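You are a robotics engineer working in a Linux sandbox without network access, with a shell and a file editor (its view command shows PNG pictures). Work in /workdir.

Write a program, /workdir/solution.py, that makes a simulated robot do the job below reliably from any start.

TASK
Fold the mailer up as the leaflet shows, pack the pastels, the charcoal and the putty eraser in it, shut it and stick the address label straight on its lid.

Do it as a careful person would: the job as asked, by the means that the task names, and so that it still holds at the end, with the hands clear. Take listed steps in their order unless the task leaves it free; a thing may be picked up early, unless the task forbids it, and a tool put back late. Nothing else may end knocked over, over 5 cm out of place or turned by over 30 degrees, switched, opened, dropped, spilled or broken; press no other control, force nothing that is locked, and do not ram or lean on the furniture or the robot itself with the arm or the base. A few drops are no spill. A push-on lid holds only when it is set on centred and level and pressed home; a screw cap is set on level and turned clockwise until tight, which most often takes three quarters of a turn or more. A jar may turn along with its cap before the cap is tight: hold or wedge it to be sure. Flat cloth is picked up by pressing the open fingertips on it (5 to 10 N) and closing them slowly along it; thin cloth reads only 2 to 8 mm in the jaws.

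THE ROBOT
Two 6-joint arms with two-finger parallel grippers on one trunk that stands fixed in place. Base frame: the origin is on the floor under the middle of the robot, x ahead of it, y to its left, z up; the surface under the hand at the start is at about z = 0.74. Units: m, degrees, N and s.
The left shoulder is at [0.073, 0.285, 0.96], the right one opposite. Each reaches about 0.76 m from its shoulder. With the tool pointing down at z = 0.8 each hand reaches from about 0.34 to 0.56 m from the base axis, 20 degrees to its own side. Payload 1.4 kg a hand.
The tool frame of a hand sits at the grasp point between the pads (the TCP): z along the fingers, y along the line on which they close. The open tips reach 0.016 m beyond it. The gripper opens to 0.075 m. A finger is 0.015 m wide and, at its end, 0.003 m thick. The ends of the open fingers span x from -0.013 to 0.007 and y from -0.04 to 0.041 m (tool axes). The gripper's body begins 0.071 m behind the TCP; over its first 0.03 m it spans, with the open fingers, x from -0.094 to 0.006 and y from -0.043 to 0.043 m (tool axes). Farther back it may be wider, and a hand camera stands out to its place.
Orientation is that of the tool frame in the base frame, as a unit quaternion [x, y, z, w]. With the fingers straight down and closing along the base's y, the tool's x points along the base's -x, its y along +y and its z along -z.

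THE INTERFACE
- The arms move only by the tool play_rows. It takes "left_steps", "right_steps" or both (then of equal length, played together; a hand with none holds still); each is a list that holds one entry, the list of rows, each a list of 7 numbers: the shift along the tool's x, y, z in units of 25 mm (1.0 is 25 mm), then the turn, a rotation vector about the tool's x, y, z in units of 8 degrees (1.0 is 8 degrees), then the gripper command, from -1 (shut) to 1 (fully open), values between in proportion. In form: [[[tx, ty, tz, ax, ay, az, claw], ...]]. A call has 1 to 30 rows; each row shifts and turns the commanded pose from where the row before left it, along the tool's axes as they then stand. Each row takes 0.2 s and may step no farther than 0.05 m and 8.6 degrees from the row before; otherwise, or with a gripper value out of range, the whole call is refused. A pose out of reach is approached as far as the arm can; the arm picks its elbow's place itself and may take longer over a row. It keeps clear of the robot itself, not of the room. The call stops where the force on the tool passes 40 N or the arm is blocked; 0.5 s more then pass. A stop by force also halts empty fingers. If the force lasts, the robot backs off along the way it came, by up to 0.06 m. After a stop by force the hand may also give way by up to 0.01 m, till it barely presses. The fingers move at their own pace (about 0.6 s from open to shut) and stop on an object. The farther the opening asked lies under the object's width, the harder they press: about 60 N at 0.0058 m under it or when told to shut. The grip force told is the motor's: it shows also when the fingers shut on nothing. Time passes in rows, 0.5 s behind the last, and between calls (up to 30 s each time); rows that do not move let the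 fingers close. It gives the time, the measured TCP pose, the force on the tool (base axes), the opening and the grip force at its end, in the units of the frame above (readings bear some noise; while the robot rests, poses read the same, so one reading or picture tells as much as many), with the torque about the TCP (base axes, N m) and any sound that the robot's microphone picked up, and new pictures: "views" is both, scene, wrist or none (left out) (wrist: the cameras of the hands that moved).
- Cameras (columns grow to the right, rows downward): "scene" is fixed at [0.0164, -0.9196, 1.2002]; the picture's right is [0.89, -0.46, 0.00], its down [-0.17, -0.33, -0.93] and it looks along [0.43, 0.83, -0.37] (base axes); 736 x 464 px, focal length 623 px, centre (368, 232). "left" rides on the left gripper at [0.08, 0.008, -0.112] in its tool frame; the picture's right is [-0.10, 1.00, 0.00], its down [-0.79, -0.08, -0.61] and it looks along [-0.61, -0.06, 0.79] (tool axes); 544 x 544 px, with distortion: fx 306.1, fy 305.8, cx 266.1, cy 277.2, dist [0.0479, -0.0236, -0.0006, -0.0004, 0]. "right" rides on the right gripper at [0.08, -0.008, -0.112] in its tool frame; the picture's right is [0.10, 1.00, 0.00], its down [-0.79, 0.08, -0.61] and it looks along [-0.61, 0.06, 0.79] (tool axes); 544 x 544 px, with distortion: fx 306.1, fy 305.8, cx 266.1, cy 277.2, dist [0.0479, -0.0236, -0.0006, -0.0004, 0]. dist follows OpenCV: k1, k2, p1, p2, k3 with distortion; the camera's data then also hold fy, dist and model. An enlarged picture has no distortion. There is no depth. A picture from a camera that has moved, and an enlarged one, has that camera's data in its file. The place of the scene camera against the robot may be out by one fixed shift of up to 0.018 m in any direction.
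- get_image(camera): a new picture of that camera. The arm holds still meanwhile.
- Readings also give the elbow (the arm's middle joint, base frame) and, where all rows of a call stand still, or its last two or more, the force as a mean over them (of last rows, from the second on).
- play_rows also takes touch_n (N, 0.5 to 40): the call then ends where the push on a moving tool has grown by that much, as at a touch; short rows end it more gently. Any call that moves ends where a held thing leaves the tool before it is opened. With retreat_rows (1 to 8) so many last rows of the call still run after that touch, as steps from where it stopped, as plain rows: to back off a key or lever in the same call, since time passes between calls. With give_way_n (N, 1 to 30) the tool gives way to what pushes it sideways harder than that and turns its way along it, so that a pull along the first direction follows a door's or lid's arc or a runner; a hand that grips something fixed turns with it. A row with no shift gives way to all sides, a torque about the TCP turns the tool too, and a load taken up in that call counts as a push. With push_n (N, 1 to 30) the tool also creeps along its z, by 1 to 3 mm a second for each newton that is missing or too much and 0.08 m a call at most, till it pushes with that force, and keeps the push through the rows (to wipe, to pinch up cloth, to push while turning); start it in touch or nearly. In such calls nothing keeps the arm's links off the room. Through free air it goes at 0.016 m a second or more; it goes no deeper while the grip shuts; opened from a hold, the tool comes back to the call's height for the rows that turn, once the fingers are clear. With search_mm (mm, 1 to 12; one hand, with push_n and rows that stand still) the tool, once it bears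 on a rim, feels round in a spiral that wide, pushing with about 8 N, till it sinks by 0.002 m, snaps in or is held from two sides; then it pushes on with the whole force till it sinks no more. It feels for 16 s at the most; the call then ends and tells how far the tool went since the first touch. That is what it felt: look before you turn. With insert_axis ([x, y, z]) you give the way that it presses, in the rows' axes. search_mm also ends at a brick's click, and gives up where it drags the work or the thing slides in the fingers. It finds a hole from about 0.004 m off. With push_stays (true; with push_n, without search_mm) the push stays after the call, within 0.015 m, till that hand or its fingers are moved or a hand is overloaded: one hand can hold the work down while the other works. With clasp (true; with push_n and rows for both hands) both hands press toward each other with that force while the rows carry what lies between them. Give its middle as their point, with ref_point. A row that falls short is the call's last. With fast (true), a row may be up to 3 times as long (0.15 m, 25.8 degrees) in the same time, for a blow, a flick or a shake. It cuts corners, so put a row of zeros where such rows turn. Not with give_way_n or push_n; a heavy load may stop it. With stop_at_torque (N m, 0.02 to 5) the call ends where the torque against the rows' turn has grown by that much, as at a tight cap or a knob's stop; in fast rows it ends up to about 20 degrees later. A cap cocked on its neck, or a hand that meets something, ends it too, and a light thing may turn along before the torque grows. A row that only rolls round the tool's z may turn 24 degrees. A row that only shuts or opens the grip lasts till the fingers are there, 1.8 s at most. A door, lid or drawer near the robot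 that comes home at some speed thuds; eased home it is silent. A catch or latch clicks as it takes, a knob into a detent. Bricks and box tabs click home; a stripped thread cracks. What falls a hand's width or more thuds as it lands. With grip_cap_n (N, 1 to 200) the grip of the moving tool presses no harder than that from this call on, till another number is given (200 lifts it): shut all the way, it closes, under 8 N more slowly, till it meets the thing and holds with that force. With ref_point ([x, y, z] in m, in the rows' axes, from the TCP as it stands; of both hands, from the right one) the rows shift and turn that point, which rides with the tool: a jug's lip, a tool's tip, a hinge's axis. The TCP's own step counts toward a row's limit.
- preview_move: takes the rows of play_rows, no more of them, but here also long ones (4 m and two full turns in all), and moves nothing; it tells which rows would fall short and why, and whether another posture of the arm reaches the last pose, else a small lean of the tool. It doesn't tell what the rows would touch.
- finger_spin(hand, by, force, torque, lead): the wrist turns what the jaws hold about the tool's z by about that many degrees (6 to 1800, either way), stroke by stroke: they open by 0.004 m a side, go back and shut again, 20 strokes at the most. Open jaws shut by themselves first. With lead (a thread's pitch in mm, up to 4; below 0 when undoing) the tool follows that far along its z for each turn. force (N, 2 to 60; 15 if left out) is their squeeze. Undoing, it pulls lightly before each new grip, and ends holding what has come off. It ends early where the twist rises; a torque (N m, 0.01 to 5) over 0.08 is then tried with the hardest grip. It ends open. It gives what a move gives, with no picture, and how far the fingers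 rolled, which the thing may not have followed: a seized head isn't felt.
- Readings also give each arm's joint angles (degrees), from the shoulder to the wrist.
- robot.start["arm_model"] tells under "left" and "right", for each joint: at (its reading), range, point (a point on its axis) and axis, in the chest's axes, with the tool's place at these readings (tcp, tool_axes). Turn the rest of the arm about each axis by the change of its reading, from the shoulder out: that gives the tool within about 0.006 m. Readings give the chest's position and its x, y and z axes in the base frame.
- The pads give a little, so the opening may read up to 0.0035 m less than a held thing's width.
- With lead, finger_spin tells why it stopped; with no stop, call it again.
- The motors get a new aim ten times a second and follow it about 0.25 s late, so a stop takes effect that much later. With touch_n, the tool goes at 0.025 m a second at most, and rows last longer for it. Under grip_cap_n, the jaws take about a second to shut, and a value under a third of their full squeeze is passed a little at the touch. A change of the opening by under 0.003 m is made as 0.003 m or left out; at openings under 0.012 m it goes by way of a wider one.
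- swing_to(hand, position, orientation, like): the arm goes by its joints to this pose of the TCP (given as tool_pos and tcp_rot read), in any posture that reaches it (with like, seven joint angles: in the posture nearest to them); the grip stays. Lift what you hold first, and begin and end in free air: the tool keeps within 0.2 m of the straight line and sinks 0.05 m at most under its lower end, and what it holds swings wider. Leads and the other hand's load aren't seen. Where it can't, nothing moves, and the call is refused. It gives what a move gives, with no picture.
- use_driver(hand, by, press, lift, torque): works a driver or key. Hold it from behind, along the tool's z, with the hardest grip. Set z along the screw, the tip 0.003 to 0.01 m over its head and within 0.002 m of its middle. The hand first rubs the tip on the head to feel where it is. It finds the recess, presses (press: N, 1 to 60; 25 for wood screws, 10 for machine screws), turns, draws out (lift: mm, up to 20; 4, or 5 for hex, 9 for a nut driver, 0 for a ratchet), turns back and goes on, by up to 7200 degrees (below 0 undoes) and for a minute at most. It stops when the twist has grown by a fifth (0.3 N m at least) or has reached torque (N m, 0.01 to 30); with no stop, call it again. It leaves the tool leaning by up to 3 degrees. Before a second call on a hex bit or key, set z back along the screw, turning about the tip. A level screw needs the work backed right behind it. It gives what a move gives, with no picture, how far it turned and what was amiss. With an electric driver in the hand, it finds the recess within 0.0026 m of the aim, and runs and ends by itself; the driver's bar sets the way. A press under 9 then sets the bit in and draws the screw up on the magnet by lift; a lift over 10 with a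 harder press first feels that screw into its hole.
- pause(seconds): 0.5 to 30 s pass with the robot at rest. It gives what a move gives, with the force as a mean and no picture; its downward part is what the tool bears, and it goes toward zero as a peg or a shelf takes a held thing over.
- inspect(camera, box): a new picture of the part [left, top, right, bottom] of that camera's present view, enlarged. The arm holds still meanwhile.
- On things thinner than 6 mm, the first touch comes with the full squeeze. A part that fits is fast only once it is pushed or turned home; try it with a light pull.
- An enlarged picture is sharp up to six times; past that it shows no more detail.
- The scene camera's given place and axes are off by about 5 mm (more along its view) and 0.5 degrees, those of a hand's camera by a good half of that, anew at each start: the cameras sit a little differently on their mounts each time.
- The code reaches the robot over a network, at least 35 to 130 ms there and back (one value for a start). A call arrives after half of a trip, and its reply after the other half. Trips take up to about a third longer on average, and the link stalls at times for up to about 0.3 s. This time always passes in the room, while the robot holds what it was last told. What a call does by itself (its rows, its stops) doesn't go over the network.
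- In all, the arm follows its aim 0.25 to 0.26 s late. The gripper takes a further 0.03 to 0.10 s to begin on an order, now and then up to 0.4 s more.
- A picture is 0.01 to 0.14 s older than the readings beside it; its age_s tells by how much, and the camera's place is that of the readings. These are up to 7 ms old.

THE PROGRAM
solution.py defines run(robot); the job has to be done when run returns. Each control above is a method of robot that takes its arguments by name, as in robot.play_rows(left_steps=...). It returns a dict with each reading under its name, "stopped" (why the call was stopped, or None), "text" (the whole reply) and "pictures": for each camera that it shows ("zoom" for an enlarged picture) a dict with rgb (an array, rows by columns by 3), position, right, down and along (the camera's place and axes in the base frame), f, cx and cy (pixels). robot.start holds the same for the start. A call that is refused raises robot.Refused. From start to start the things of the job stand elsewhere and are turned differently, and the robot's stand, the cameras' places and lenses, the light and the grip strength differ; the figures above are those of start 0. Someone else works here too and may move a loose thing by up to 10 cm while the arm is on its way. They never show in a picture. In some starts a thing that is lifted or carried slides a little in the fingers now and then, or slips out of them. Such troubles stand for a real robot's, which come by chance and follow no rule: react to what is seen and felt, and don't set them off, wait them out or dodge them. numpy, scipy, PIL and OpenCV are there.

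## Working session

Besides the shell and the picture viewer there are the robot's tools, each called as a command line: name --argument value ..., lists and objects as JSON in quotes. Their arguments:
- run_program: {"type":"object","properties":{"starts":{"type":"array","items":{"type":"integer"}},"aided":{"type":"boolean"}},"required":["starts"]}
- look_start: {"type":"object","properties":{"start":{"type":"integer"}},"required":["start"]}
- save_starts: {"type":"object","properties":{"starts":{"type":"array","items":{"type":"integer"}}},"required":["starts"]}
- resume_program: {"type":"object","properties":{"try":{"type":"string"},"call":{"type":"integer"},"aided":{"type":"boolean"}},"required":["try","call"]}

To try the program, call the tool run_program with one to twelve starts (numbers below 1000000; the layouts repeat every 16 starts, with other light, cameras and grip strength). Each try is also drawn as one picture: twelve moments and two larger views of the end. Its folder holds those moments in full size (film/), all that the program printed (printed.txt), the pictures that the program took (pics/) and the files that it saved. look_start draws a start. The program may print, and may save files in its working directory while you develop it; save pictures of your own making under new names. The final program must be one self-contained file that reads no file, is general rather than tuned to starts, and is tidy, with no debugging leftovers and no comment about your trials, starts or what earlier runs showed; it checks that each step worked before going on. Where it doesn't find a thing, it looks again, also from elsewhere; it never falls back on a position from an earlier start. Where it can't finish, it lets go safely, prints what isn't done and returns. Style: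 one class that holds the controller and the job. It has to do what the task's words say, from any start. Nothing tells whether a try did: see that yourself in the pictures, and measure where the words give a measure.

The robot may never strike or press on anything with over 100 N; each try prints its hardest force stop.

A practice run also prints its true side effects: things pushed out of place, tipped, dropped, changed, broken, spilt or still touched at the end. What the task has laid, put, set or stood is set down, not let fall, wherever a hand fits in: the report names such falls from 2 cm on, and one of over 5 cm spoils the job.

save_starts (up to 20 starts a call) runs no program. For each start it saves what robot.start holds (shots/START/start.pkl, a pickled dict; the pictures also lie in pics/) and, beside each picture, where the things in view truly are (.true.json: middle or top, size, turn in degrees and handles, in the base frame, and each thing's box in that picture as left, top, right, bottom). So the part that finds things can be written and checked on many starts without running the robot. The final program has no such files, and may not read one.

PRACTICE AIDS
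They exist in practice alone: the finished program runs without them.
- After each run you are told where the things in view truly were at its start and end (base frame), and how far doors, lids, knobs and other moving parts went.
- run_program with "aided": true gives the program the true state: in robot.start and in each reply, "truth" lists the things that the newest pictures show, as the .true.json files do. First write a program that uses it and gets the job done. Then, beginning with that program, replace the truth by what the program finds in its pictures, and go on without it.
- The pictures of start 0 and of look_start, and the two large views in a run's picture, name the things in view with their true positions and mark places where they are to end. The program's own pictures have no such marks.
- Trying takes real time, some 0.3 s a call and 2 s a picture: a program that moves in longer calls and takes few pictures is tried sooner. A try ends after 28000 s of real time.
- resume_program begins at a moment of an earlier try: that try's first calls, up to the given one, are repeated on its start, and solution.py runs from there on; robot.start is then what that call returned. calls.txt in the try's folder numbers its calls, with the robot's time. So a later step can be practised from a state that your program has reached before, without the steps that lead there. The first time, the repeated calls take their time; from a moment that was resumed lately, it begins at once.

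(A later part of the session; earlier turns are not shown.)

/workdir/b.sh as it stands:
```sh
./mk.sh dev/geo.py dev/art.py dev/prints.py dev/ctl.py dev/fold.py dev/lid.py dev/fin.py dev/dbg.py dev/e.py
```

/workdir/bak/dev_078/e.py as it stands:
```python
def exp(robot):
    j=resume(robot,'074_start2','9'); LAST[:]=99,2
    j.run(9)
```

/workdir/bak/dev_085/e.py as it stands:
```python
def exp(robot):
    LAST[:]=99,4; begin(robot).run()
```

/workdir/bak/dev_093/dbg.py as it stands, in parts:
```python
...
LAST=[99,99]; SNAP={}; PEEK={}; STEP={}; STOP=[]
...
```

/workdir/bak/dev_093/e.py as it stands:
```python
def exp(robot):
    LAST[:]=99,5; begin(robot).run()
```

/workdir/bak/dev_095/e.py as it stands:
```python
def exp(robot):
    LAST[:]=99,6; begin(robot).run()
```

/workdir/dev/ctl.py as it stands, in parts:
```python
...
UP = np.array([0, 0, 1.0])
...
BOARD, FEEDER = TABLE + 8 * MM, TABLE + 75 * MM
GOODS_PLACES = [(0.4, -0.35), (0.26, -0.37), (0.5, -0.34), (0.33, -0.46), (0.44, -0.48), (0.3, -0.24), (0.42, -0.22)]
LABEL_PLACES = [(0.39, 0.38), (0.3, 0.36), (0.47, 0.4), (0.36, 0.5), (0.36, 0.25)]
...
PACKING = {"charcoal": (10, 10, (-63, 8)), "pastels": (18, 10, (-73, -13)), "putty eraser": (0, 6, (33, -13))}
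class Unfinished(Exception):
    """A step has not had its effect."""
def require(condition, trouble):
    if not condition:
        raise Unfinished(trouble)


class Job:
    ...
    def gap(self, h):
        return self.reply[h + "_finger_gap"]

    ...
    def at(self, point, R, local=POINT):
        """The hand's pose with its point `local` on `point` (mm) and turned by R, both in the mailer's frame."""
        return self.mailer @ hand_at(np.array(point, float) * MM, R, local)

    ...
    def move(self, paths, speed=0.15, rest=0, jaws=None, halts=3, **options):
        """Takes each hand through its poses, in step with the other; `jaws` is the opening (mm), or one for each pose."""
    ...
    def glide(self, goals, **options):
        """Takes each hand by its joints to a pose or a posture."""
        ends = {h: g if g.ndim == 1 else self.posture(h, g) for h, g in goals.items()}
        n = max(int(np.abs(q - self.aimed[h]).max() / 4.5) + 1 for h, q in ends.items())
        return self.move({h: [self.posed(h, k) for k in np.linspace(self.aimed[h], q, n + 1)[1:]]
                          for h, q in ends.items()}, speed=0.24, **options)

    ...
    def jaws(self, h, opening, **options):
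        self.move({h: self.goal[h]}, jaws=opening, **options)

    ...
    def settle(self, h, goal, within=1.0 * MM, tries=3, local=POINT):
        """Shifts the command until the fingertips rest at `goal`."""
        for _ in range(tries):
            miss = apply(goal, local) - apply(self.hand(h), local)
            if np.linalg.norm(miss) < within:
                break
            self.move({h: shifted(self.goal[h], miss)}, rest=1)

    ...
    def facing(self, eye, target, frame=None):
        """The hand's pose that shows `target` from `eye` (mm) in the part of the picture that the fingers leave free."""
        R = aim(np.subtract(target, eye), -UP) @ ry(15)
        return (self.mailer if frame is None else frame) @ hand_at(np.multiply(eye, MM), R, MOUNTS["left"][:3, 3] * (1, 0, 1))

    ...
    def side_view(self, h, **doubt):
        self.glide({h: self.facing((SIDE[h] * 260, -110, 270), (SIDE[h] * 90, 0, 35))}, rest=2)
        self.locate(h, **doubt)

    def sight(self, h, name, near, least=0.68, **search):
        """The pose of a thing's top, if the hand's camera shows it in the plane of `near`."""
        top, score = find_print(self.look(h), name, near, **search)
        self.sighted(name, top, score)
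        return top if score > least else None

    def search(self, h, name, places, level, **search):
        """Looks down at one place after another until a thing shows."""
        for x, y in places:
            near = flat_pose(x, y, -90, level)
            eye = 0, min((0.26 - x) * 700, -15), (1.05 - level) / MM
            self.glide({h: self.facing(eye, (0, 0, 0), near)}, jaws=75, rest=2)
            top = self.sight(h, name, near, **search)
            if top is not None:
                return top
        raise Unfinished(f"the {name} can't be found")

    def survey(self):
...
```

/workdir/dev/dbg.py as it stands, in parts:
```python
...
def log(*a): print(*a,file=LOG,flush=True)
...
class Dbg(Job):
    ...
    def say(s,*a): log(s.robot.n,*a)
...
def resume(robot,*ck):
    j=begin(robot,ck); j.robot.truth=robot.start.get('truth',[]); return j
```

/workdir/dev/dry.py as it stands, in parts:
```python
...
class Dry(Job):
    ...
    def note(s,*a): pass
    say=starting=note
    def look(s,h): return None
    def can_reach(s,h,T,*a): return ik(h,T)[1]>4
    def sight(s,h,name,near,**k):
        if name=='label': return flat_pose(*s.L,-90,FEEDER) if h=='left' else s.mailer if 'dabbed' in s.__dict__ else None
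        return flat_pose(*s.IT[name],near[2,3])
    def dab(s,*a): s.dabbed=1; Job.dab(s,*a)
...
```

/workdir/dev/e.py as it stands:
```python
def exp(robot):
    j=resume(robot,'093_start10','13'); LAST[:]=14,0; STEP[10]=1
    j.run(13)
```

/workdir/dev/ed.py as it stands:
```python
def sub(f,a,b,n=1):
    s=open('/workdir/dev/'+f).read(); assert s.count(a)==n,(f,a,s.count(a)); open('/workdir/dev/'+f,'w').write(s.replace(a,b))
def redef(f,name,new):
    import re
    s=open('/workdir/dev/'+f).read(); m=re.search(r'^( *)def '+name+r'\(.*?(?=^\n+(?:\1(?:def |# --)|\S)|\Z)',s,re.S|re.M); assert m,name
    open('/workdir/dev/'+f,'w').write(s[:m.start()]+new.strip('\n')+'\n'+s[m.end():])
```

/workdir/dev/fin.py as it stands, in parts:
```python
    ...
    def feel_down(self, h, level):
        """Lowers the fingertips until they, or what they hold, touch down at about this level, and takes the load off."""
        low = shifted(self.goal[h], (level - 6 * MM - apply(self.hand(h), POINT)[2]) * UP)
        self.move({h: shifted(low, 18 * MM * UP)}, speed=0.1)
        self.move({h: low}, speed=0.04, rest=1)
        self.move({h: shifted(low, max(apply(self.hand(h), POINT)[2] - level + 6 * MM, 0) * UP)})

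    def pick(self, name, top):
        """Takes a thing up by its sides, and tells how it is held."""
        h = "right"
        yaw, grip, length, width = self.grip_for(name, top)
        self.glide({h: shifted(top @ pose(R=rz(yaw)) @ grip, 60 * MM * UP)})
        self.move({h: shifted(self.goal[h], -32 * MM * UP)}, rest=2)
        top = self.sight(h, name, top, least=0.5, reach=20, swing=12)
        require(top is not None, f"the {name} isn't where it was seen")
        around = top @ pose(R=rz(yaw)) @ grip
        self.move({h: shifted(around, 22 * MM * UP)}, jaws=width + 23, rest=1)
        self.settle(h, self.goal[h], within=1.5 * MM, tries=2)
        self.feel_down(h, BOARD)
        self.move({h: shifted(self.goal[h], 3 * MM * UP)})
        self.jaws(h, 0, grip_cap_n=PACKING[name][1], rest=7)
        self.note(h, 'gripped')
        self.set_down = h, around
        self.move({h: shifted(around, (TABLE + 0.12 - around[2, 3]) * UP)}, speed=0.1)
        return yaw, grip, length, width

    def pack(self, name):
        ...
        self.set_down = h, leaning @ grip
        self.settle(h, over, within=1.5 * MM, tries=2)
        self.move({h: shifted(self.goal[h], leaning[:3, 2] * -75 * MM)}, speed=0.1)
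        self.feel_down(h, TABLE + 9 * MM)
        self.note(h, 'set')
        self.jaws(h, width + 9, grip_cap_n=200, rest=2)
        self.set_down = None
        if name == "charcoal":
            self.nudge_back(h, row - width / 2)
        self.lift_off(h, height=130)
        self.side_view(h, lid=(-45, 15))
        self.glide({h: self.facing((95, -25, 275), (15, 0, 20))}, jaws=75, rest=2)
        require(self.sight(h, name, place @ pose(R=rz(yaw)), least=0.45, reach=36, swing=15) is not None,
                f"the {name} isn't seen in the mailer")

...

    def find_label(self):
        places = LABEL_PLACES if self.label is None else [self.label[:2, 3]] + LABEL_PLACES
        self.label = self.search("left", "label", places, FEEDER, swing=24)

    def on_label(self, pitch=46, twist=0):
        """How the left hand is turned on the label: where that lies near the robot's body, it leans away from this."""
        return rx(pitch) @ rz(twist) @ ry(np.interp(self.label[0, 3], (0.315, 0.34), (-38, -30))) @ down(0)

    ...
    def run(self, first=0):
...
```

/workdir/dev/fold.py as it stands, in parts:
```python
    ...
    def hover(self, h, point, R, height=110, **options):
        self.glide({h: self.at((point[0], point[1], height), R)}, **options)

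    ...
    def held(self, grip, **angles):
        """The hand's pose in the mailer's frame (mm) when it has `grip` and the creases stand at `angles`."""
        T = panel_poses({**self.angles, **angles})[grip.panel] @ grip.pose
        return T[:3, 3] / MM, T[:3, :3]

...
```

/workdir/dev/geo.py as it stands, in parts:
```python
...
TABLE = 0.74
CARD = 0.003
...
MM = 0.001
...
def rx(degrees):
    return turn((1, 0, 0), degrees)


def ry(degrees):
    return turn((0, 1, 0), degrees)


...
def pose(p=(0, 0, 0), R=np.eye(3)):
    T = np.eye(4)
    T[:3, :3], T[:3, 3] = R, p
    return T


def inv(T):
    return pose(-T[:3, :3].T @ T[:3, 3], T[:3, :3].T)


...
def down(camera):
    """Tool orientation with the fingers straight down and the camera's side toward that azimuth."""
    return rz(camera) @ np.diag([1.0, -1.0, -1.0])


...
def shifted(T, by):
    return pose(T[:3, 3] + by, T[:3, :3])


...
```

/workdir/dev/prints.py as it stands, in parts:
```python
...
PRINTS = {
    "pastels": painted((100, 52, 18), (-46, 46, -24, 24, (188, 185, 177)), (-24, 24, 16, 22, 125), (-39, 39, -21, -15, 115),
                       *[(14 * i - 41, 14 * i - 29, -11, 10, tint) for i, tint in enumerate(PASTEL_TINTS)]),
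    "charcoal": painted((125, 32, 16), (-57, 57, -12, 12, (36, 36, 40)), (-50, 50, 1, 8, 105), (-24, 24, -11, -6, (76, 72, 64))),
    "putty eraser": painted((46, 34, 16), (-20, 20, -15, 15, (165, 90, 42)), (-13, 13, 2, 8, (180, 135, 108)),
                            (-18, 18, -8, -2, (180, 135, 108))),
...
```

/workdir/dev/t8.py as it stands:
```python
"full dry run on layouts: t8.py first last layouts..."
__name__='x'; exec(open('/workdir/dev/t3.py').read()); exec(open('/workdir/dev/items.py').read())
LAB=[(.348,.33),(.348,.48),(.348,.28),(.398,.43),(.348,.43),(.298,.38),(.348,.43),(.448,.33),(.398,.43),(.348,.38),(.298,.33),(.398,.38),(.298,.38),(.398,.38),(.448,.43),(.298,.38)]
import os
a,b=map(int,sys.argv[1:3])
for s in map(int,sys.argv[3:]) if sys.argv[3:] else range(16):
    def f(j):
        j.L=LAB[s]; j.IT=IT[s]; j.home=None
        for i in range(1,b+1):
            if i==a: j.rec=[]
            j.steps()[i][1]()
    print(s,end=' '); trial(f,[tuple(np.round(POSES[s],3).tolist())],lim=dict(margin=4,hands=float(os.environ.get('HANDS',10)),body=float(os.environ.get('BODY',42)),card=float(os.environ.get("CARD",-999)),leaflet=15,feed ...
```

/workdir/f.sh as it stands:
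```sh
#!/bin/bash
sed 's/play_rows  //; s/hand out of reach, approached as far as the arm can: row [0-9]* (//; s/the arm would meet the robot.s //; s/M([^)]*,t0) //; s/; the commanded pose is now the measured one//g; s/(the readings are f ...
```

```bash
cd /workdir && cat > /tmp/p3.py <<'E'
exec(open('dev/ed.py').read())
sub('ctl.py','''        """Looks down at one place after another until a thing shows."""''','''        """Looks down at one place after another, and gives the pose of a thing's top as soon as it shows."""''')
sub('ctl.py','''        raise Unfinished(f"the {name} can't be found")
''','''        return None
''')
redef('fin.py','find_label','''
    def find_label(self):
        places = LABEL_PLACES if self.label is None else [self.label[:2, 3]] + LABEL_PLACES
        label = self.search("left", "label", places, FEEDER, swing=24)
        require(label is not None, "the label can't be found")
        self.label = label
''')
redef('fin.py','pack','''
    def put_in(self, name, top):
        """Carries a thing over the mailer's side and sets it on the floor, the hand leaning away from the nearer wall."""
        h, (end, row) = "right", PACKING[name][2]
        grip, length, width = self.pick(name, top)
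        place = self.mailer @ pose(np.array([end + length / 2, row, 2 + PRINTS[name].size[2]]) * MM, rx(row / 2.2))
        over = place @ pose(98 * MM * UP) @ grip

        def check_hold():
            if self.gap(h) < 10 * MM:
                self.set_down = None
            require(abs(self.gap(h) / MM - width) < 6, f"the {name} isn't in the fingers")

        check_hold()
        self.glide({h: shifted(over, self.mailer[:3, 0] * (0.28 - (end + length / 2) * MM))})
        check_hold()
        self.move({h: over}, rest=1)
        self.note(h, 'over')
        self.set_down = h, place @ grip
        self.settle(h, over, within=1.5 * MM, tries=2)
        self.move({h: shifted(self.goal[h], place[:3, 2] * -72 * MM)}, speed=0.1)
        check_hold()
        self.feel_down(h, TABLE + 9 * MM)
        self.note(h, 'set')
        self.jaws(h, width + 9, grip_cap_n=200, rest=2)
        self.set_down = None
        self.move({h: shifted(self.goal[h], place[:3, 2] * 125 * MM)})

    def pack(self, name):
        h, height = "right", PRINTS[name].size[2] * MM
        top = self.search(h, name, GOODS_PLACES, BOARD + height)
        if top is not None and (np.abs(inv(self.mailer) @ top)[:2, 3] > (0.095, 0.06)).any():
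            self.put_in(name, top)
        self.side_view(h, lid=(-45, 15))
        self.glide({h: self.facing((95, -25, 275), (15, 0, 20))}, jaws=75, rest=2)
        top = self.sight(h, name, self.mailer @ pose((CARD + height) * UP), least=0.45, reach=70)
        require(top is not None, f"the {name} isn't seen in the mailer")
        x, y = (inv(self.mailer) @ top)[:2, 3] / MM
        self.say('in mailer', round(x), round(y))
        if name == "charcoal" and -4 < y < 32:
            self.nudge_back(x, y - PRINTS[name].size[1] / 2)
''')
redef('fin.py','nudge_back','''
    def nudge_back(self, x, face):
        """Slides what has been set down to the back wall, which leaves the front of the floor free."""
        h, R = "right", ry(8) @ down(0)
        self.hover(h, (x, face - 15), R, jaws=0)
        self.move({h: self.at((x, face - 15, 32), R)}, rest=1)
        self.move({h: [self.at((x, face - 15, 9), R), self.at((x, 23, 9), R)]}, speed=0.04, rest=1)
        self.note(h, 'nudged')
        self.move({h: [self.at((x, 0, z), R) for z in (20, 130)]})
        self.side_view(h, lid=(-45, 15))
''')
sub('fin.py','''        return yaw, grip, length, width
''','''        return grip, length, width
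''')
sub('fin.py','''"""Takes a thing up by its sides, and tells how it is held."""''','''"""Takes a thing up by its sides, and gives the grip and the thing's size along and across the fingers."""''')
open('dev/e.py','w').write("def exp(robot):\n    j=resume(robot,'095_start12','9'); LAST[:]=12,2\n    j.run(9)\n")
E
python3 /tmp/p3.py; ./b.sh; grep "===== 9" runs/095_start12/log.txt; sed -i 's/        return flat_pose(\*s.IT\[name\],near\[2,3\])/        return near@pose((0,.008,0)) if k.get("reach")==70 else flat_pose(*s.IT[name],near[2,3])/' dev/dry.py; CARD=6 BODY=20 python3 dev/t8.py 9 11 12 7
```

```text
built
===== 9 pack the charcoal call 338 t 883.4 05:46:15
12 (0.253, 0.022, -95.526)
   card 2 nudge_back:1218<pack r lid
   card 3 jaws:302<put_in<pack r front
7 (0.454, -0.063, -57.168)
   card 2 nudge_back:1218<pack r lid
   margin 3 pick:1169<put_in<pack r[-19  66  28  85  82 -91]
   card 3 jaws:302<put_in<pack r front
```

```bash
cd /workdir && sed -i 's/LAST\[:\]=12,2/LAST[:]=99,3/' dev/e.py && ./b.sh
```

```text
built
```

resume_program --try "095_start12" --call 338 --aided true

```text
start 12: the program ran to its end; ended at 1385 s after 223 calls; force stops 0; side effects: none; picture: runs/098_start12/film.png
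truly, at the start (base frame, m): mailer middle [0.253, 0.022, 0.741], turned -96.0 degrees; pastels middle [0.37, -0.406, 0.757], turned -90.0 degrees; mailer inside top [0.257, 0.021, 0.743], turned -96.0 degrees; charcoal middle [0.295, -0.401, 0.756], turned -96.0 degrees; putty eraser middle [0.231, -0.408, 0.756], turned -85.0 degrees; label middle [0.298, 0.38, 0.815], turned -90.0 degrees; mailer back wall middle [0.347, 0.013, 0.741], turned to -0.0 degrees (shut 90.0, open 0.0); mailer right inner wall middle [0.232, -0.188, 0.741], turned to 0.0 degrees (shut 90.0, open 0.0); mailer front wall middle [0.159, 0.031, 0.741], turned to -0.0 degrees (shut 90.0, open 0.0); mailer left outer wall middle [0.266, 0.155, 0.741], turned to -0.0 degrees (shut 90.0, open 0.0); picking board middle [0.305, -0.402, 0.744], turned -93.0 degrees; mailer left back ear middle [0.357, 0.134, 0.741], turned to 0.0 degrees (shut 90.0, open 0.0); mailer right wall top middle [0.236, -0.15, 0.741], turned to 0.0 degrees (shut 90.0, open 0.0); mailer right outer wall middle [0.24, -0.112, 0.741], turned to -0.0 degrees (shut 90.0, open 0.0); mailer right back ear middle [0.334, -0.108, 0.741], turned to 0.0 degrees (shut 90.0, open 0.0); mailer left front ear middle [0.172, 0.152, 0.741], turned to -0.0 degrees (shut 90.0, open 0.0)
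truly, at the end (base frame, m): mailer middle [0.38, -0.002, 0.741], turned -87.0 degrees; pastels middle [0.369, 0.017, 0.752], turned -88.0 degrees; label middle [0.298, 0.38, 0.815], turned -90.0 degrees; mailer right wall top middle [0.384, -0.097, 0.813], turned to 86.5 degrees (shut 90.0, open 0.0); mailer right lid wing middle [0.381, -0.09, 0.795], turned to 89.0 degrees (shut 90.0, open 0.0); mailer right outer wall middle [0.385, -0.1, 0.777], turned to 89.6 degrees (shut 90.0, open 0.0); mailer right inner wall middle [0.384, -0.093, 0.778], turned to 92.9 degrees (shut 90.0, open 0.0); label feeder middle [0.324, 0.38, 0.777], turned -90.0 degrees; mailer lid middle [0.381, -0.002, 0.821], turned to 80.3 degrees (shut 90.0, open 0.0); mailer tuck flap middle [0.325, -0.004, 0.798], turned to 98.0 degrees (shut 90.0, open 0.0); mailer front wall middle [0.321, -0.005, 0.777], turned to 89.4 degrees (shut 90.0, open 0.0); mailer back wall middle [0.439, 0.001, 0.777], turned to 90.8 degrees (shut 90.0, open 0.0); mailer left wall top middle [0.376, 0.093, 0.813], turned to 87.3 degrees (shut 90.0, open 0.0); mailer left lid wing middle [0.373, 0.085, 0.795], turned to 89.0 degrees (shut 90.0, open 0.0); mailer left inner wall middle [0.376, 0.089, 0.778], turned to 92.1 degrees (shut 90.0, open 0.0); mailer left outer wall middle [0.376, 0.096, 0.777], turned to 89.6 degrees (shut 90.0, open 0.0)
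truly, parts that move: mailer back wall turns from 90 (shut) to 0 (open) degrees: -0 at the start, -0 to 146.1 on the way, 90.8 at the end; mailer right inner wall turns from 90 (shut) to 0 (open) degrees: 0 at the start, 0 to 110.6 on the way, 92.9 at the end; mailer front wall turns from 90 (shut) to 0 (open) degrees: -0 at the start, -0 to 155.4 on the way, 89.4 at the end; mailer left outer wall turns from 90 (shut) to 0 (open) degrees: -0 at the start, -1.2 to 90.3 on the way, 89.6 at the end; mailer left back ear turns from 90 (shut) to 0 (open) degrees: 0 at the start, -10.6 to 143.8 on the way, 89.5 at the end; mailer right wall top turns from 90 (shut) to 0 (open) degrees: 0 at the start, 0 to 99.1 on the way, 86.5 at the end; mailer right outer wall turns from 90 (shut) to 0 (open) degrees: -0 at the start, -0 to 90.2 on the way, 89.6 at the end; mailer right back ear turns from 90 (shut) to 0 (open) degrees: 0 at the start, -32.1 to 140.5 on the way, 89.5 at the end
Trouble: the pastels isn't in the fingers
Trouble: the right hand can't reach [ 0.393 -0.049  0.881]
Trouble: the lid doesn't stay shut
Trouble: the lid doesn't stay shut
```

```bash
cd /workdir && awk '/===== 9/,/===== 12/' runs/098*/log.txt | grep -v SEE | ./f.sh 150; awk '/===== 16/,0' runs/098*/log.txt | grep -v "SEE\|dab" | ./f.sh 150
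```

```text
===== 9 pack the charcoal call 338 t 883.4 07:27:58
340 SIGHT charcoal 0.52 299,-222,97 true 295,-401,756,-96,0
342 SIGHT charcoal 0.92 283,-406,-96 true 295,-401,756,-96,0
346 SIGHT charcoal 0.83 287,-405,-96 true 295,-401,756,-96,0
353 gripped r p 418.0,-94.1,9.1 d -1,-0,0 F -1,-1,1 g32 
356 over r p 8.8,4.3,104.3 d 1,-2,0 F 5,-4,-1 g32 
361 set r p 10.6,2.9,3.5 d -0,2,-2 F 2,-1,4 g32 
367 SIGHT charcoal 0.82 386,0,-90 true 395,3,751,-90,0
367 in mailer -3 0
370 nudged r p -4.3,22.8,12.2 d 1,0,-3 F 5,-5,1 g0 
===== 10 pack the pastels call 373 t 941.4 07:29:06
375 SIGHT pastels 0.93 361,-411,-91 true 370,-406,757,-90,0
379 SIGHT pastels 0.86 361,-410,-90 true 370,-406,757,-90,0
386 gripped r p 425.4,-28.1,9.4 d -2,2,-0 F 2,1,-0 g52 
   # 387 play_rows stopped in row 5 (right hand): the held thing left the tool stopped in row 5 (right hand): the held thing left the tool
388 TROUBLE the pastels isn't in the fingers ['pack:1771', 'put_in:1752', 'check_hold:1750', 'require:701']
399 SIGHT pastels 0.93 368,-413,-90 true 378,-408,757,-90,0
403 SIGHT pastels 0.85 369,-412,-90 true 378,-408,757,-90,0
410 gripped r p 427.2,-20.2,10.0 d -1,0,1 F 0,-2,-0 g52 
413 over r p -6.0,-0.9,107.0 d 1,-3,-3 F 6,-6,-1 g52 
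419 set r p -4.2,-12.6,4.8 d -3,0,-4 F 2,-0,5 g52 
425 SIGHT pastels 0.75 379,17,-91 true 386,20,752,-90,0
425 in mailer -20 -12
===== 11 pack the putty eraser call 425 t 1035.2 07:30:51
427 SIGHT putty eraser 0.28 371,-459,179 true 231,-408,756,-85,0
429 SIGHT putty eraser 0.93 220,-411,-85 true 231,-408,756,-85,0
   # 430 preview uld fall short: row 8 (row 8: body; short by 0.004 m and 2.0 degrees; no clear posture reaches the last pose from here; it does with 
434 SIGHT putty eraser 0.73 223,-415,-84 true 231,-408,756,-85,0
441 gripped r p 415.8,-170.1,9.3 d -1,4,-0 F 0,1,-0 g46 
444 over r p 49.1,-1.7,104.3 d 1,-2,-0 F 7,-6,-0 g46 lid=-24
450 set r p 54.2,-12.2,5.4 d -5,0,-5 F 6,-2,4 g46 
451 TROUBLE the right hand can't reach [ 0.393 -0.049  0.881] ['pack:1771', 'put_in:1765', 'move:808', 'plan:843', 'require:701']
459 SIGHT putty eraser 0.27 360,-462,179 true 389,-54,751,3,0
461 SIGHT putty eraser 0.32 177,-374,-87 true 389,-54,751,3,0
463 SIGHT putty eraser 0.17 626,-468,147 true 389,-54,751,3,0
465 SIGHT putty eraser 0.21 239,-359,-83 true 389,-54,751,3,0
467 SIGHT putty eraser 0.27 338,-408,-86 true 389,-54,751,3,0
469 SIGHT putty eraser 0.28 240,-405,176 true 389,-54,751,3,0
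471 SIGHT putty eraser 0.28 345,-337,176 true 389,-54,751,3,0
475 SIGHT putty eraser 0.71 381,-56,3 true 389,-54,751,3,0
475 in mailer 56 -13
===== 12 fold the tuck flap call 475 t 1117.1 07:32:22
```

```bash
cd /workdir && awk '/===== 12/,0' runs/098*/log.txt | ./f.sh 150; echo; grep -h -A3 " home r" runs/09[35]_*/log.txt | grep "home\|SEE" | sed 's/M([^)]*)//' | cut -c1-110
```

```text
===== 12 fold the tuck flap call 475 t 1117.1 07:32:22
479 pinched l p -45.6,-60.0,47.3 d 1,0,0 F -4,-3,1 g2 topR=87
481 clamped l p -47.8,-61.1,44.1 d -23,-17,-16 F 0,-1,22 g2 
484 pinched r p 16.7,97.4,199.4 d -2,8,3 F -2,7,4 g2 lid=-18 tuck=26
485 carried r p 15.8,94.9,175.8 d 6,-7,-35 F 4,1,9 g2 back=90 lid=-28 tuck=108
486 bent r p 16.0,95.1,176.0 d 5,-7,-35 F 1,1,7 g2 
487 carried r p 18.0,44.7,197.5 d -3,-3,-1 F 2,5,-2 g2 M(0.398,0.004,0.743,-89.0,t1) front=91 lid=-5 tuck=72
492 SEE r 0.88/256 mv -2.7,3.4,1.7 err 3,-6,0 lid=-13 tuck=64
===== 13 fold the right wing call 492 t 1178.2 07:34:37
494 SEE r 0.87/238 mv -0.1,0.4,-0.0 err 3,-5,0 lid=-13
498 squeezed r p 55.7,48.0,131.7 d -6,-3,2 F 8,4,0 g23 M(0.402,0.008,0.743,-86.0,t1) lid=-1 tuck=61 wingR=147
500 free r p 162.6,48.9,145.4 d 0,-3,2 F -3,-6,1 g52 front=89 wingR=87
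503 SEE r 0.85/271 mv -3.2,1.3,1.6 err 1,-7,-0 lid=-2(-5) wingR=88
===== 14 fold the left wing call 503 t 1224.7 07:36:36
510 pinched r p 43.8,-59.5,49.1 d 1,-0,-2 F -0,4,5 g3 lid=-5
514 clamped r p 44.3,-57.4,46.3 d 21,-16,-12 F 2,-1,21 g3 M(0.403,0.004,0.743,-89.0,t1) 
516 SEE l 0.87/190 mv 1.8,1.2,0.7 err 6,-12,-0 lid=-2(-5)
520 squeezed l p -57.8,50.1,133.3 d 5,-7,1 F -6,0,-2 g21 M(0.407,-0.003,0.744,-92.0,t2) lid=-0 tuck=62 wingL=149
522 free l p -163.2,50.7,147.0 d 0,-5,0 F 2,-5,0 g54 M(0.407,-0.003,0.742,-92.0,t1) front=89 wingL=89
525 SEE l 0.87/245 mv 1.6,1.9,-1.0 err 6,-12,-1 lid=0(-2) wingL=90
===== 15 shut the lid call 525 t 1300.8 07:39:38
531 SEE r 0.80/241 mv -5.9,-0.5,-0.2 err -0,-8,0 lid=-3(-5)
534 lowered r p -4.1,-15.1,188.2 d -1,-2,1 F -4,3,1 g0 lid=14 tuck=72
537 backed l p 6.8,41.3,122.9 d -1,-7,2 F 3,8,1 g0 tuck=71
538 tuck42 l p 6.1,32.1,102.6 d -1,-2,-4 F -0,1,3 g0 front=89 lid=36 tuck=80 wingR=88
538 tuck r p -3.8,-56.1,147.4 d 1,-2,-3 F -0,1,4 g0 
539 SEE r 0.83/218 mv 3.9,-7.6,-0.4 err 3,-8,-0 lid=40(36)
540 tuck43 l p 6.0,23.4,95.7 d -13,-40,-6 F -0,5,7 g0 lid=45 tuck=134
540 tuck r p 5.4,-35.1,120.9 d 2,8,7 F 1,-5,2 g0 
541 tuck66 l p 5.2,16.9,84.3 d -17,-24,-12 F 2,6,12 g0 lid=70 tuck=148 wingR=89
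541 tuck r p 5.2,-39.3,87.0 d -2,9,13 F 2,-4,1 g0 
542 SEE l 0.94/109 mv 3.4,-15.2,3.1 err 4,-13,-1 lid=71 tuck=115(148)
543 tuck68 l p 4.4,27.0,85.1 d -7,-13,-4 F 0,3,4 g0 lid=72 tuck=115
543 tuck r p 3.2,-48.3,83.7 d -1,1,5 F -3,0,-3 g0 
544 tucked l p 2.8,27.8,80.1 d -13,-7,-9 F 3,1,7 g0 lid=79 tuck=99
547 down r p 2.0,-38.2,71.1 d -2,-3,-2 F 2,-1,8 g0 lid=91 tuck=88
548 home r p 5.2,-40.1,66.3 d 24,-30,-24 F 4,-5,22 g0 
552 SEE r 0.74/314 mv -6.9,0.7,2.5 err -1,-8,-1 lid=82(80) tuck=89(98)
552 TROUBLE the lid doesn't stay shut ['shut:1690', 'require:701']
555 SEE r 0.72/307 mv 0.7,0.4,-0.1 err -0,-7,-1 lid=82(80) tuck=90(98)
557 down r p 1.9,-39.0,71.4 d -2,-2,-3 F 2,-1,8 g0 
558 home r p 4.8,-40.4,66.8 d 24,-32,-25 F 2,-4,22 g0 
561 SEE r 0.72/293 mv -0.8,0.5,0.1 err -1,-7,-1 lid=82 tuck=90(98)
561 TROUBLE the lid doesn't stay shut ['shut:1690', 'require:701']
EXC SystemError('troubles') ['exp:2102', 'run:1973', 'attempt:1940', 'tried:1935', 'troubled:2020']

470 home r p 5.1,-43.1,66.8 d 23,-26,-23 F -2,1,12 g0 
474 SEE r 0.69/319 mv -7.1,0.4,1.3 err -4,-7,1 lid=87(91) topR=86(90) innerR=93(89)
476 SEE r 0.89/188 mv 5.1,2.8,0.4 err 1,-4,1 topR=86(90) innerR=93(89)
165 slid home r p 75.4,81.8,122.2 d 1,-3,-3 F 0,-8,1 g2  back=84 lid=-22
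166 rehomed r p 79.9,59.1,119.2 d 13,6,-16 F -1,6,7 g2  back=96 lid=-34
168 SEE l 0.83/298 mv 1.4,-17.6,-1.8 err 1,-4,0 back=96 lid=-34 bearR=0(-12) bearL=-12
171 SEE l 0.89/305 mv 0.1,-1.2,-0.1 err 1,-5,-1 back=87 lid=-25 bearR=0(-12) bearL=-12
516 home r p 5.5,-43.6,66.2 d 23,-30,-23 F 1,-3,22 g0 
520 SEE r 0.69/316 mv -6.8,4.1,1.0 err -3,-4,-0 lid=87(92)
522 SEE r 0.89/190 mv 1.4,-0.4,-0.2 err -2,-4,-0 
194 slid home r p 75.6,82.4,121.7 d 0,-1,-0 F 0,-9,0 g2  back=85 lid=-23 wingR=0
195 rehomed r p 79.7,58.8,117.9 d 13,6,-16 F -1,7,8 g2  back=98 lid=-36
197 SEE l 0.81/316 mv 0.1,-16.2,-1.8 err 6,-8,-1 back=98 lid=-36 bearR=0(-12) bearL=-12
200 SEE l 0.85/304 mv -1.8,0.2,0.1 err 4,-8,-1 back=89 lid=-28 bearR=0(-12) bearL=-12
192 slid home r p 76.0,80.5,122.0 d 2,-0,-1 F 0,-9,1 g2  back=83 lid=-24
193 rehomed r p 81.7,61.3,115.4 d 12,4,-14 F -0,6,7 g2  back=88 lid=-24
195 SEE l 0.84/277 mv 4.2,-22.6,-1.7 err 1,-10,0 back=88 lid=-25 bearR=0(-11) bearL=-10
540 home r p 4.2,-43.3,66.4 d 27,-28,-23 F 0,-0,14 g0  
544 SEE r 0.70/308 mv -7.6,2.8,1.5 err -3,-10,1 lid=87(91) topR=86(90) innerR=93(90)
546 SEE r 0.89/189 mv 2.9,1.7,-0.0 err -1,-8,1 topR=86(90) innerR=93(90)
170 slid home r p 75.4,82.8,121.8 d 4,-1,-1 F 1,-10,-0 g2  back=83 lid=-22
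171 rehomed r p 78.2,64.6,117.0 d 14,3,-17 F 0,7,9 g2  back=89 lid=-26
173 SEE l 0.86/304 mv 2.6,-19.4,-0.9 err -3,3,0 back=89 lid=-26 bearR=0(-7) bearL=-6
462 home r p 8.0,-39.3,65.8 d 19,-28,-21 F 0,-2,16 g0 
466 SEE r 0.70/316 mv -5.5,1.1,1.1 err -7,1,1 lid=87(91)
468 SEE r 0.83/188 mv 2.1,1.4,0.0 err -5,2,1 
159 slid home r p 75.0,80.8,122.5 d 4,-1,-3 F 0,-8,1 g2  back=84 lid=-22
160 rehomed r p 78.5,60.6,118.6 d 15,5,-17 F -2,6,9 g2  back=96 lid=-34
162 SEE l 0.86/329 mv 2.8,-18.4,-1.6 err 2,1,-1 back=97 lid=-35 bearR=0(-13) bearL=-12
165 SEE l 0.91/321 mv -1.3,0.3,0.1 err 1,1,-0 back=87 lid=-25 bearR=0(-13) bearL=-13
486 home r p 7.0,-44.5,67.6 d 23,-27,-22 F -4,4,7 g0 lid=91 tuck=88
490 SEE r 0.69/330 mv -3.0,1.5,1.1 err -4,2,-1 lid=86(91)
492 SEE r 0.89/191 mv 3.2,0.7,0.1 err -0,3,-1 
463 home r p 6.6,-42.6,65.2 d 20,-29,-23 F 3,-3,23 g0  
467 SEE r 0.69/306 mv -7.8,2.6,0.7 err -10,-2,1 lid=86(92) topR=86(90) innerR=93(90)
469 SEE r 0.91/184 mv 3.6,1.6,0.0 err -6,0,1 topR=86(90) innerR=93(90)
187 slid home r p 76.6,81.0,121.6 d 2,1,-2 F 1,-9,1 g2  back=83 lid=-23 wingR=0
188 rehomed r p 81.0,57.6,116.5 d 12,6,-16 F -1,7,9 g2  back=95 lid=-33
190 SEE l 0.83/319 mv 3.7,-21.0,-1.5 err 5,-12,-1 back=95 lid=-34 bearR=0(-11) bearL=-11
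193 SEE l 0.90/329 mv 0.4,-1.0,0.2 err 5,-12,-0 back=87 lid=-25 bearR=0(-11) bearL=-11
491 home r p 6.2,-44.6,64.5 d 28,-29,-24 F 2,-4,24 g0 
495 SEE r 0.71/308 mv -9.3,3.1,1.1 err 0,-12,-1 lid=87(92) topR=86(89)
497 SEE r 0.88/196 mv 1.8,1.1,-0.0 err 2,-11,-1 topR=86(89)
484 home r p 5.8,-42.1,66.1 d 25,-29,-24 F 2,-2,21 g0 
488 SEE r 0.71/327 mv -5.2,4.1,0.9 err 1,1,-0 lid=87(92) topR=86(89)
490 SEE r 0.91/182 mv 1.3,-0.3,-0.1 err 3,0,-0 topR=86(89)
160 slid home r p 75.8,80.5,122.5 d 2,-1,-3 F 2,-8,0 g2  back=84 lid=-22
161 rehomed r p 79.4,61.6,118.7 d 12,5,-18 F -2,6,9 g2  back=93 lid=-31
163 SEE l 0.84/281 mv 0.3,-21.7,-1.3 err 3,9,-0 back=93 lid=-32 bearR=0(-12) bearL=-12
166 SEE l 0.87/273 mv -1.8,-0.2,-0.0 err 1,10,-0 back=88 lid=-26 bearR=0(-12) bearL=-12
451 home r p 7.2,-41.2,65.6 d 21,-28,-22 F 1,-2,20 g0  
455 SEE r 0.70/328 mv -3.1,3.9,0.5 err -1,12,-1 lid=87(91) topR=86(89)
457 SEE r 0.91/175 mv 2.6,0.8,0.3 err 1,13,-1 topR=86(89)
195 slid home r p 75.9,82.1,121.0 d -0,-1,0 F 2,-8,0 g2  back=86 lid=-25 wingR=1
196 rehomed r p 81.6,56.9,116.0 d 11,6,-14 F -1,7,8 g2  back=97 lid=-36
198 SEE l 0.82/285 mv 3.5,-19.1,-2.0 err 3,-13,-1 back=97 lid=-36 bearR=0(-16) bearL=-15
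201 SEE l 0.89/271 mv -1.0,-0.1,0.0 err 2,-13,-1 back=89 lid=-27 bearR=0(-16) bearL=-16
485 home r p 10.5,-47.4,64.2 d 26,-28,-24 F 2,-4,23 g0 
489 SEE r 0.68/318 mv -6.1,5.6,0.8 err -1,-11,-0 lid=87(92) topR=86(89)
491 SEE r 0.86/197 mv 2.3,0.4,0.3 err 1,-11,-0 topR=86(89)
166 slid home r p 75.9,80.6,121.7 d 1,-1,-1 F 0,-8,0 g2  back=85 lid=-23
167 rehomed r p 80.2,58.8,118.0 d 12,6,-15 F -2,6,9 g2  back=96 lid=-34
169 SEE l 0.84/315 mv -0.1,-17.8,-1.7 err 1,-5,-1 back=96 lid=-34 bearR=0(-12) bearL=-12
172 SEE l 0.92/316 mv 0.1,-0.1,0.0 err 1,-4,-1 back=88 lid=-26 bearR=0(-12) bearL=-12
192 slid home r p 76.2,82.1,122.5 d -1,-1,-2 F 0,-8,0 g2  back=84 lid=-23 wingR=0
193 rehomed r p 83.2,60.8,116.6 d 9,4,-15 F -1,7,8 g2  back=86
195 SEE l 0.86/277 mv 1.4,-25.4,-2.1 err 4,-7,-0 back=86 lid=-24 bearR=0(-11) bearL=-10
190 slid home r p 76.3,81.5,121.9 d 2,-2,-2 F -0,-8,-0 g2  back=84 lid=-24 wingR=0
191 rehomed r p 80.8,60.8,117.0 d 13,5,-16 F -1,6,9 g2  back=93 lid=-31
193 SEE l 0.86/278 mv 1.3,-18.8,-1.6 err 2,-10,0 back=94 lid=-32 bearR=0(-12) bearL=-12
196 SEE l 0.89/271 mv -1.3,0.7,0.3 err 0,-10,-0 back=88 lid=-26 bearR=0(-12) bearL=-13
478 home r p 5.4,-47.8,66.1 d 24,-26,-23 F -1,3,8 g0 
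482 SEE r 0.69/323 mv -10.2,-2.8,1.1 err -4,-6,0 lid=86(91) topR=86(90) innerR=93(89)
484 SEE r 0.91/184 mv 3.7,1.8,0.2 err -0,-4,1 topR=86(90) innerR=93(89)
186 slid home r p 75.7,82.3,121.3 d 1,-1,-1 F 2,-9,1 g2  back=84 lid=-22
187 rehomed r p 81.4,57.8,116.9 d 12,6,-17 F -1,6,9 g2  back=96 lid=-34 wingR=0
189 SEE l 0.87/326 mv 5.5,-19.2,-1.6 err 5,-11,-1 back=96 lid=-34 bearR=0(-11) bearL=-10
192 SEE l 0.90/342 mv -0.5,-0.2,0.2 err 4,-11,-0 back=87 lid=-25 bearR=0(-11) bearL=-10
181 slid home r p 77.0,80.6,120.5 d -1,-0,0 F 1,-8,-0 g2  back=85 lid=-23
182 rehomed r p 82.5,59.7,116.2 d 10,3,-14 F -2,7,7 g2  back=91 lid=-29
184 SEE l 0.84/281 mv 5.7,-22.4,-1.6 err 2,-12,-1 back=92 lid=-30 bearR=0(-12) bearL=-12
187 SEE l 0.86/273 mv 0.3,-0.3,0.4 err 2,-12,-0 back=89 lid=-27 bearR=0(-12) bearL=-12
172 slid home r p 75.2,81.3,121.4 d 0,-1,-0 F -0,-7,-0 g2  back=82 lid=-23 wingR=0
173 rehomed r p 83.9,57.8,114.5 d 8,7,-14 F -1,7,10 g2  back=86 lid=-24
175 SEE l 0.83/318 mv 2.0,-28.3,-1.9 err -1,-4,0 back=86 lid=-24 bearR=0(-9) bearL=-8
```

```bash
cd /workdir && cat > dev/tuck.py <<'E'
import re,glob,sys
for f in sorted(sum((glob.glob(f'/workdir/runs/{r}_*/log.txt') for r in sys.argv[1:]),[])):
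    s=open(f).read()
    if '===== 15' not in s: continue
    s=s.split('===== 15')[1].split('===== 16')[0]; a=dict(lid='?',tuck='?'); out=[]
    for l in s.split('\n'):
        w=l.split()
        if len(w)<3: continue
        if w[1]=='SEE':
            if out: out.append('[y%s %s]'%(round(float(w[5].split(',')[1])),' '.join(k[0]+k.split('=')[1] for k in w if k.startswith(('lid','tuck')))))
            continue
        a.update(re.findall(r'(lid|tuck)=(-?\d+)',l))
        if re.match(r'tuck\d|tucked',w[1]): out.append(f"{w[1][4:]}:{a['lid']}/{a['tuck']}")
        if w[1]=='tuck': out[-1]+='(%s|%s)'%(w[6].split(',',1)[1],','.join(str(round(float(k))) for k in w[4].split(',')[1:]))
        if w[1]=='TROUBLE': out.append('TROUBLE')
    print(f.split('/')[3].replace('_start','/'),' '.join(out))
E
python3 dev/tuck.py 085 093 095 098; cat dev/art.py | sed -n 40,118p
```

```text
085/0 42:39/86(0,-2|-55,141) [y-8 l43(39)] 43:44/123(7,6|-36,121) 66:68/130(9,12|-43,84) [y-11 l70(68) t115(130)] 68:76/101(2,3|-52,83) ed:86/93 [y5 l87(91)]
085/10 42:42/84(0,0|-55,138) [y-7 l46(42)] 43:48/125(7,9|-37,118) 66:70/129(9,16|-44,81) [y-10 l73(70) t115(129)] 68:78/100(1,4|-52,83) ed:91/89 [y4 l86(92)]
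085/11 42:39/81(1,-4|-56,143) [y-7 l43(39)] 43:45/123(8,5|-36,122) 66:67/132(10,11|-43,86) [y-11 l69(67) t115(132)] 68:76/101(2,3|-52,84) ed:85/94 [y4 l86(91)]
085/18 42:37/83(1,-3|-56,142) [y-7 l41(37) t79(83)] 43:41/125(8,5|-37,123) 66:64/133(9,10|-43,87) [y-15 l66(64) t115(133)] 68:75/102(4,4|-54,83) ed:85/94 [y2 l86(91)]
085/6 42:40/82(-1,-2|-55,142) [y-6 l43(40)] 43:45/125(7,6|-36,121) 66:68/133(8,12|-41,86) [y-11 l70(68) t115(133)] 68:75/101(1,5|-51,82) ed:86/93 [y4 l87(92)]
085/8 42:36/85(-1,-4|-54,143) [y-11 l39(36)] 43:42/121(7,4|-36,123) 66:68/131(9,12|-43,85) [y-10 l70(68) t115(131)] 68:75/101(1,3|-51,84) ed:83/96 [y2 l86(91)]
093/1 42:39/84(1,-2|-56,141) [y-8 l42(39)] 43:45/125(9,7|-38,122) 66:69/134(11,13|-45,86) [y-13 l71(69) t115(134)] 68:78/100(1,3|-51,85) ed:88/92 [y0 l87(91)]
093/10 42:42/86(-1,-2|-53,139) [y-6 l46(42) t81(86)] 43:46/123(5,4|-36,123) 66:71/128(9,14|-44,82) [y-10 l74(71) t115(129)] 68:79/99(0,1|-51,84) ed:90/90 [y4 l87(92)]
093/15 42:39/81(-0,-2|-56,142) [y-7 l43(39)] 43:46/124(10,7|-38,122) 66:68/135(10,11|-43,87) [y-13 l70 t115(135)] 68:75/101(2,3|-51,85) ed:86/94 [y3 l87(91)]
093/19 42:39/88(-1,-1|-54,140) [y-10 l43(39)] 43:44/128(7,6|-35,122) 66:68/142(6,12|-40,86) [y-13 l70(68) t115(142)] 68:73/104(0,3|-50,84) ed:82/97 [y1 l87(91)]
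093/29 42:37/87(-1,-5|-52,142) [y-7 l41(37)] 43:39/121(5,0|-35,127) 66:63/131(7,8|-42,88) [y-12 l65(63) t115(131)] 68:73/103(1,1|-52,85) ed:83/96 [y2 l86(91)]
093/30 42:41/81(1,1|-57,138) [y-4 l45(41)] 43:50/119(11,8|-40,119) 66:72/125(13,16|-47,82) [y-8 l75(72) t115(125)] 68:77/100(2,5|-52,82) ed:89/91 [y3 l86(92)]
093/4 42:42/81(0,1|-56,138) [y-5 l45(42)] 43:49/122(10,9|-38,118) 66:70/129(11,15|-44,83) [y-10 l73(70) t115(129)] 68:78/100(2,4|-51,83) ed:87/93 [y3 l87(92)]
093/5 42:40/84(-0,-2|-54,140) [y-6 l44(40) t81(84)] 43:47/122(8,6|-37,121) 66:70/132(9,12|-43,84) [y-10 l72(70) t115(132)] 68:77/100(1,3|-51,83) ed:84/95 [y4 l87(92)]
093/8 42:37/85(-1,-3|-53,142) [y-5 l40(37)] 43:42/122(6,5|-36,123) 66:64/132(7,11|-41,86) [y-11 l65 t115(132)] 68:72/103(0,3|-51,84) ed:83/96 [y4 l87(91)]
093/9 42:44/80(2,1|-57,138) [y-6 l47(44)] 43:49/119(9,6|-38,120) 66:72/126(11,15|-45,82) [y-9 l74(72) t115(126)] 68:80/98(3,3|-53,83) ed:91/88 [y6 l87(92)]
095/17 42:45/93(6,0|-52,131) [y-7 l48(45) t99(93)] 43:52/109(11,5|-44,121) 66:76/108(15,12|-55,80) [y-8 l78(76) t115(108)] 68:86/94(3,1|-59,82) ed:91/88 [y-3 l86(91)]
098/12 42:36/80(-2,-3|-56,147) [y-8 l40(36)] 43:45/134(8,7|-35,121) 66:70/148(9,13|-39,87) [y-15 l71 t115(148)] 68:72/115(1,5|-48,84) ed:79/99 [y1 l82(80) t89(98)] TROUBLE [y0 l82(80) t90(98)] [y0 l82 t90(98)] TROUBLE
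        t = (CARD / 2 - eye[2]) / (way[:, 2] + 1e-12)
        spots = eye[:2] + t[:, None] * way[:, :2]
        near = np.flatnonzero((t > 0) & (t < depth) & (RIM.panel != i)
                              & (spots > panel.shape.min(0)).all(1) & (spots < panel.shape.max(0)).all(1))
        near = near[inside(panel.shape, spots[near])]
        depth[near] = t[near]
    return depth


def shown_rim(view, T, angles):
    """The rim's pixels and normals, and where on it the card's colour should be seen to end."""
    points, tangents, outward, face, poses = rim_edges(T, angles)
    pixels, normals = edge_pixels(view, np.eye(4), (points, tangents, outward))
    within, beyond = (card_depth(poses, view, pixels + d * normals) for d in (-2, 4))
    cut_width = ((project(view, points - CARD * face) - pixels) * normals).sum(1) * RIM.cut
    broad = ((pixels - project(view, points - 25 * MM * outward)) * normals).sum(1) > 4
    clear = np.minimum(within, beyond) > points[:, 2] - CARD
    framed = (sample(view.valid, pixels - 3 * normals) > 0.99) & (sample(view.valid, pixels + 3 * normals) > 0.99)
    return pixels, normals, clear & broad & framed & (points[:, 2] > 0.03) & (np.isinf(beyond) | (cut_width > 1.3))


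def agreement(view, T, angles, edges=True):
    """How well the picture shows the mailer in this place and shape."""
    stencil = np.zeros(view.votes.shape, "u1")
    for panel, P in zip(PANELS.values(), panel_poses(angles).values()):
        corners = apply(T @ P, np.c_[panel.shape, np.full(len(panel.shape), CARD / 2)])
        corners[:, 2] = np.maximum(corners[:, 2], 0.02)
        cv2.fillPoly(stencil, [np.round(project(view, corners) * 8 - 4).astype("i4")], 1, shift=4)
    score = 4 * view.votes[stencil > 0].sum()
    if edges:
        pixels, normals, shown = shown_rim(view, T, angles)
        teal = [sample(view.teal, pixels[shown] + d * normals[shown]) for d in (-4, 0, 1.5, 3)]
        score += 40 * (np.clip((teal[0] - np.min(teal[1:], 0)) / 0.2, 0, 1) * (teal[0] > 0.2) - 0.4).sum()
    return score


def fit_mailer(view, mailer, angles, doubt, loose):
    """The mailer's place and crease angles, and the share of its rim that the picture shows there.

    `doubt` gives the range to search for each crease that may stand anywhere; the `loose` ones are about known."""
    view.votes = cv2.resize((np.clip((view.teal - 0.22) * 12, -1, 1) * view.valid).astype("f4"), None, fx=0.5, fy=0.5,
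                            interpolation=cv2.INTER_AREA)
    names = list(doubt) + [name for name in loose if name not in doubt]
    camera = inv(view.T)

    def state(x):
        return (twist(x[3:9]) @ camera @ mailer @ flat_pose(*x[:3], 0), {**angles, **dict(zip(names, x[9:]))})

    x = np.r_[np.zeros(9), [angles.get(name, 0.0) for name in names]]
    for step in (32, 16, 8, 4, 2):
        for i, name in enumerate(doubt, 9) if step in (32, 4) else ():
            trials = [np.r_[x[:i], angle, x[i + 1:]] for angle in np.arange(*doubt[name], 3.0)]
            x = max([x] + trials, key=lambda x: agreement(view, *state(x), edges=step < 8))
        sizes = np.r_[MM, MM, 0.3, np.zeros(6), np.full(len(doubt), 0.5), np.zeros(len(names) - len(doubt))]
        ways = np.diag(sizes)[sizes > 0]
        moves = [sign * step * d for d in (*ways, ways[1] + 1.4 * ways[2], ways[1] - 1.4 * ways[2]) for sign in (1, -1)]
        best = agreement(view, *state(x), edges=False)
        for _ in range(6 if step > 2 else 0):
            scores = [agreement(view, *state(x + d), edges=False) for d in moves]
            if max(scores) < best + 60 * step:
                break
            x, best = x + moves[int(np.argmax(scores))], max(scores)
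    prior = x.copy()
    spread = np.r_[0.01, 0.01, 4, [MM] * 3, [0.005] * 3, np.full(len(names), 4.0)]
    for reach in (10, 7, 5, 3, 2, 2):
        pixels, normals, shown = shown_rim(view, *state(x))
        offset, strength = find_steps(view.chroma, pixels, normals, reach, -1)
        goal = pixels + (offset[:, None] + 0.3) * normals
        card = sample(view.teal, goal - 3 * normals)
        use = shown & (strength > 4) & (card > 0.2) & (sample(view.teal, goal + 1.5 * normals) < 0.75 * card)
        if use.sum() < 25:
            return None
        x, H, r = solve(lambda x: ((project(view, rim_edges(*state(x))[0][use]) - goal[use]) * normals[use]).sum(1),
                        x, prior, spread, max(reach * 0.4, 0.8), rounds=2)
    good, due = (np.bincount(k, minlength=len(PANELS)) for k in (RIM.panel[use][np.abs(r) < 1.3], RIM.panel[shown]))
    flaps = [name in doubt and all(other.parent != name for other in PANELS.values()) for name in PANELS]
    share = min([good.sum() / due.sum(), *(0.15 + (good[flaps] + 4) / (due[flaps] + 4))])
    return SimpleNamespace(mailer=mailer @ flat_pose(*x[:3], 0), angles=state(x)[1], share=share,
                           T=state(x)[0], good=dict(zip(PANELS, good)), shown=dict(zip(PANELS, due)))
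```

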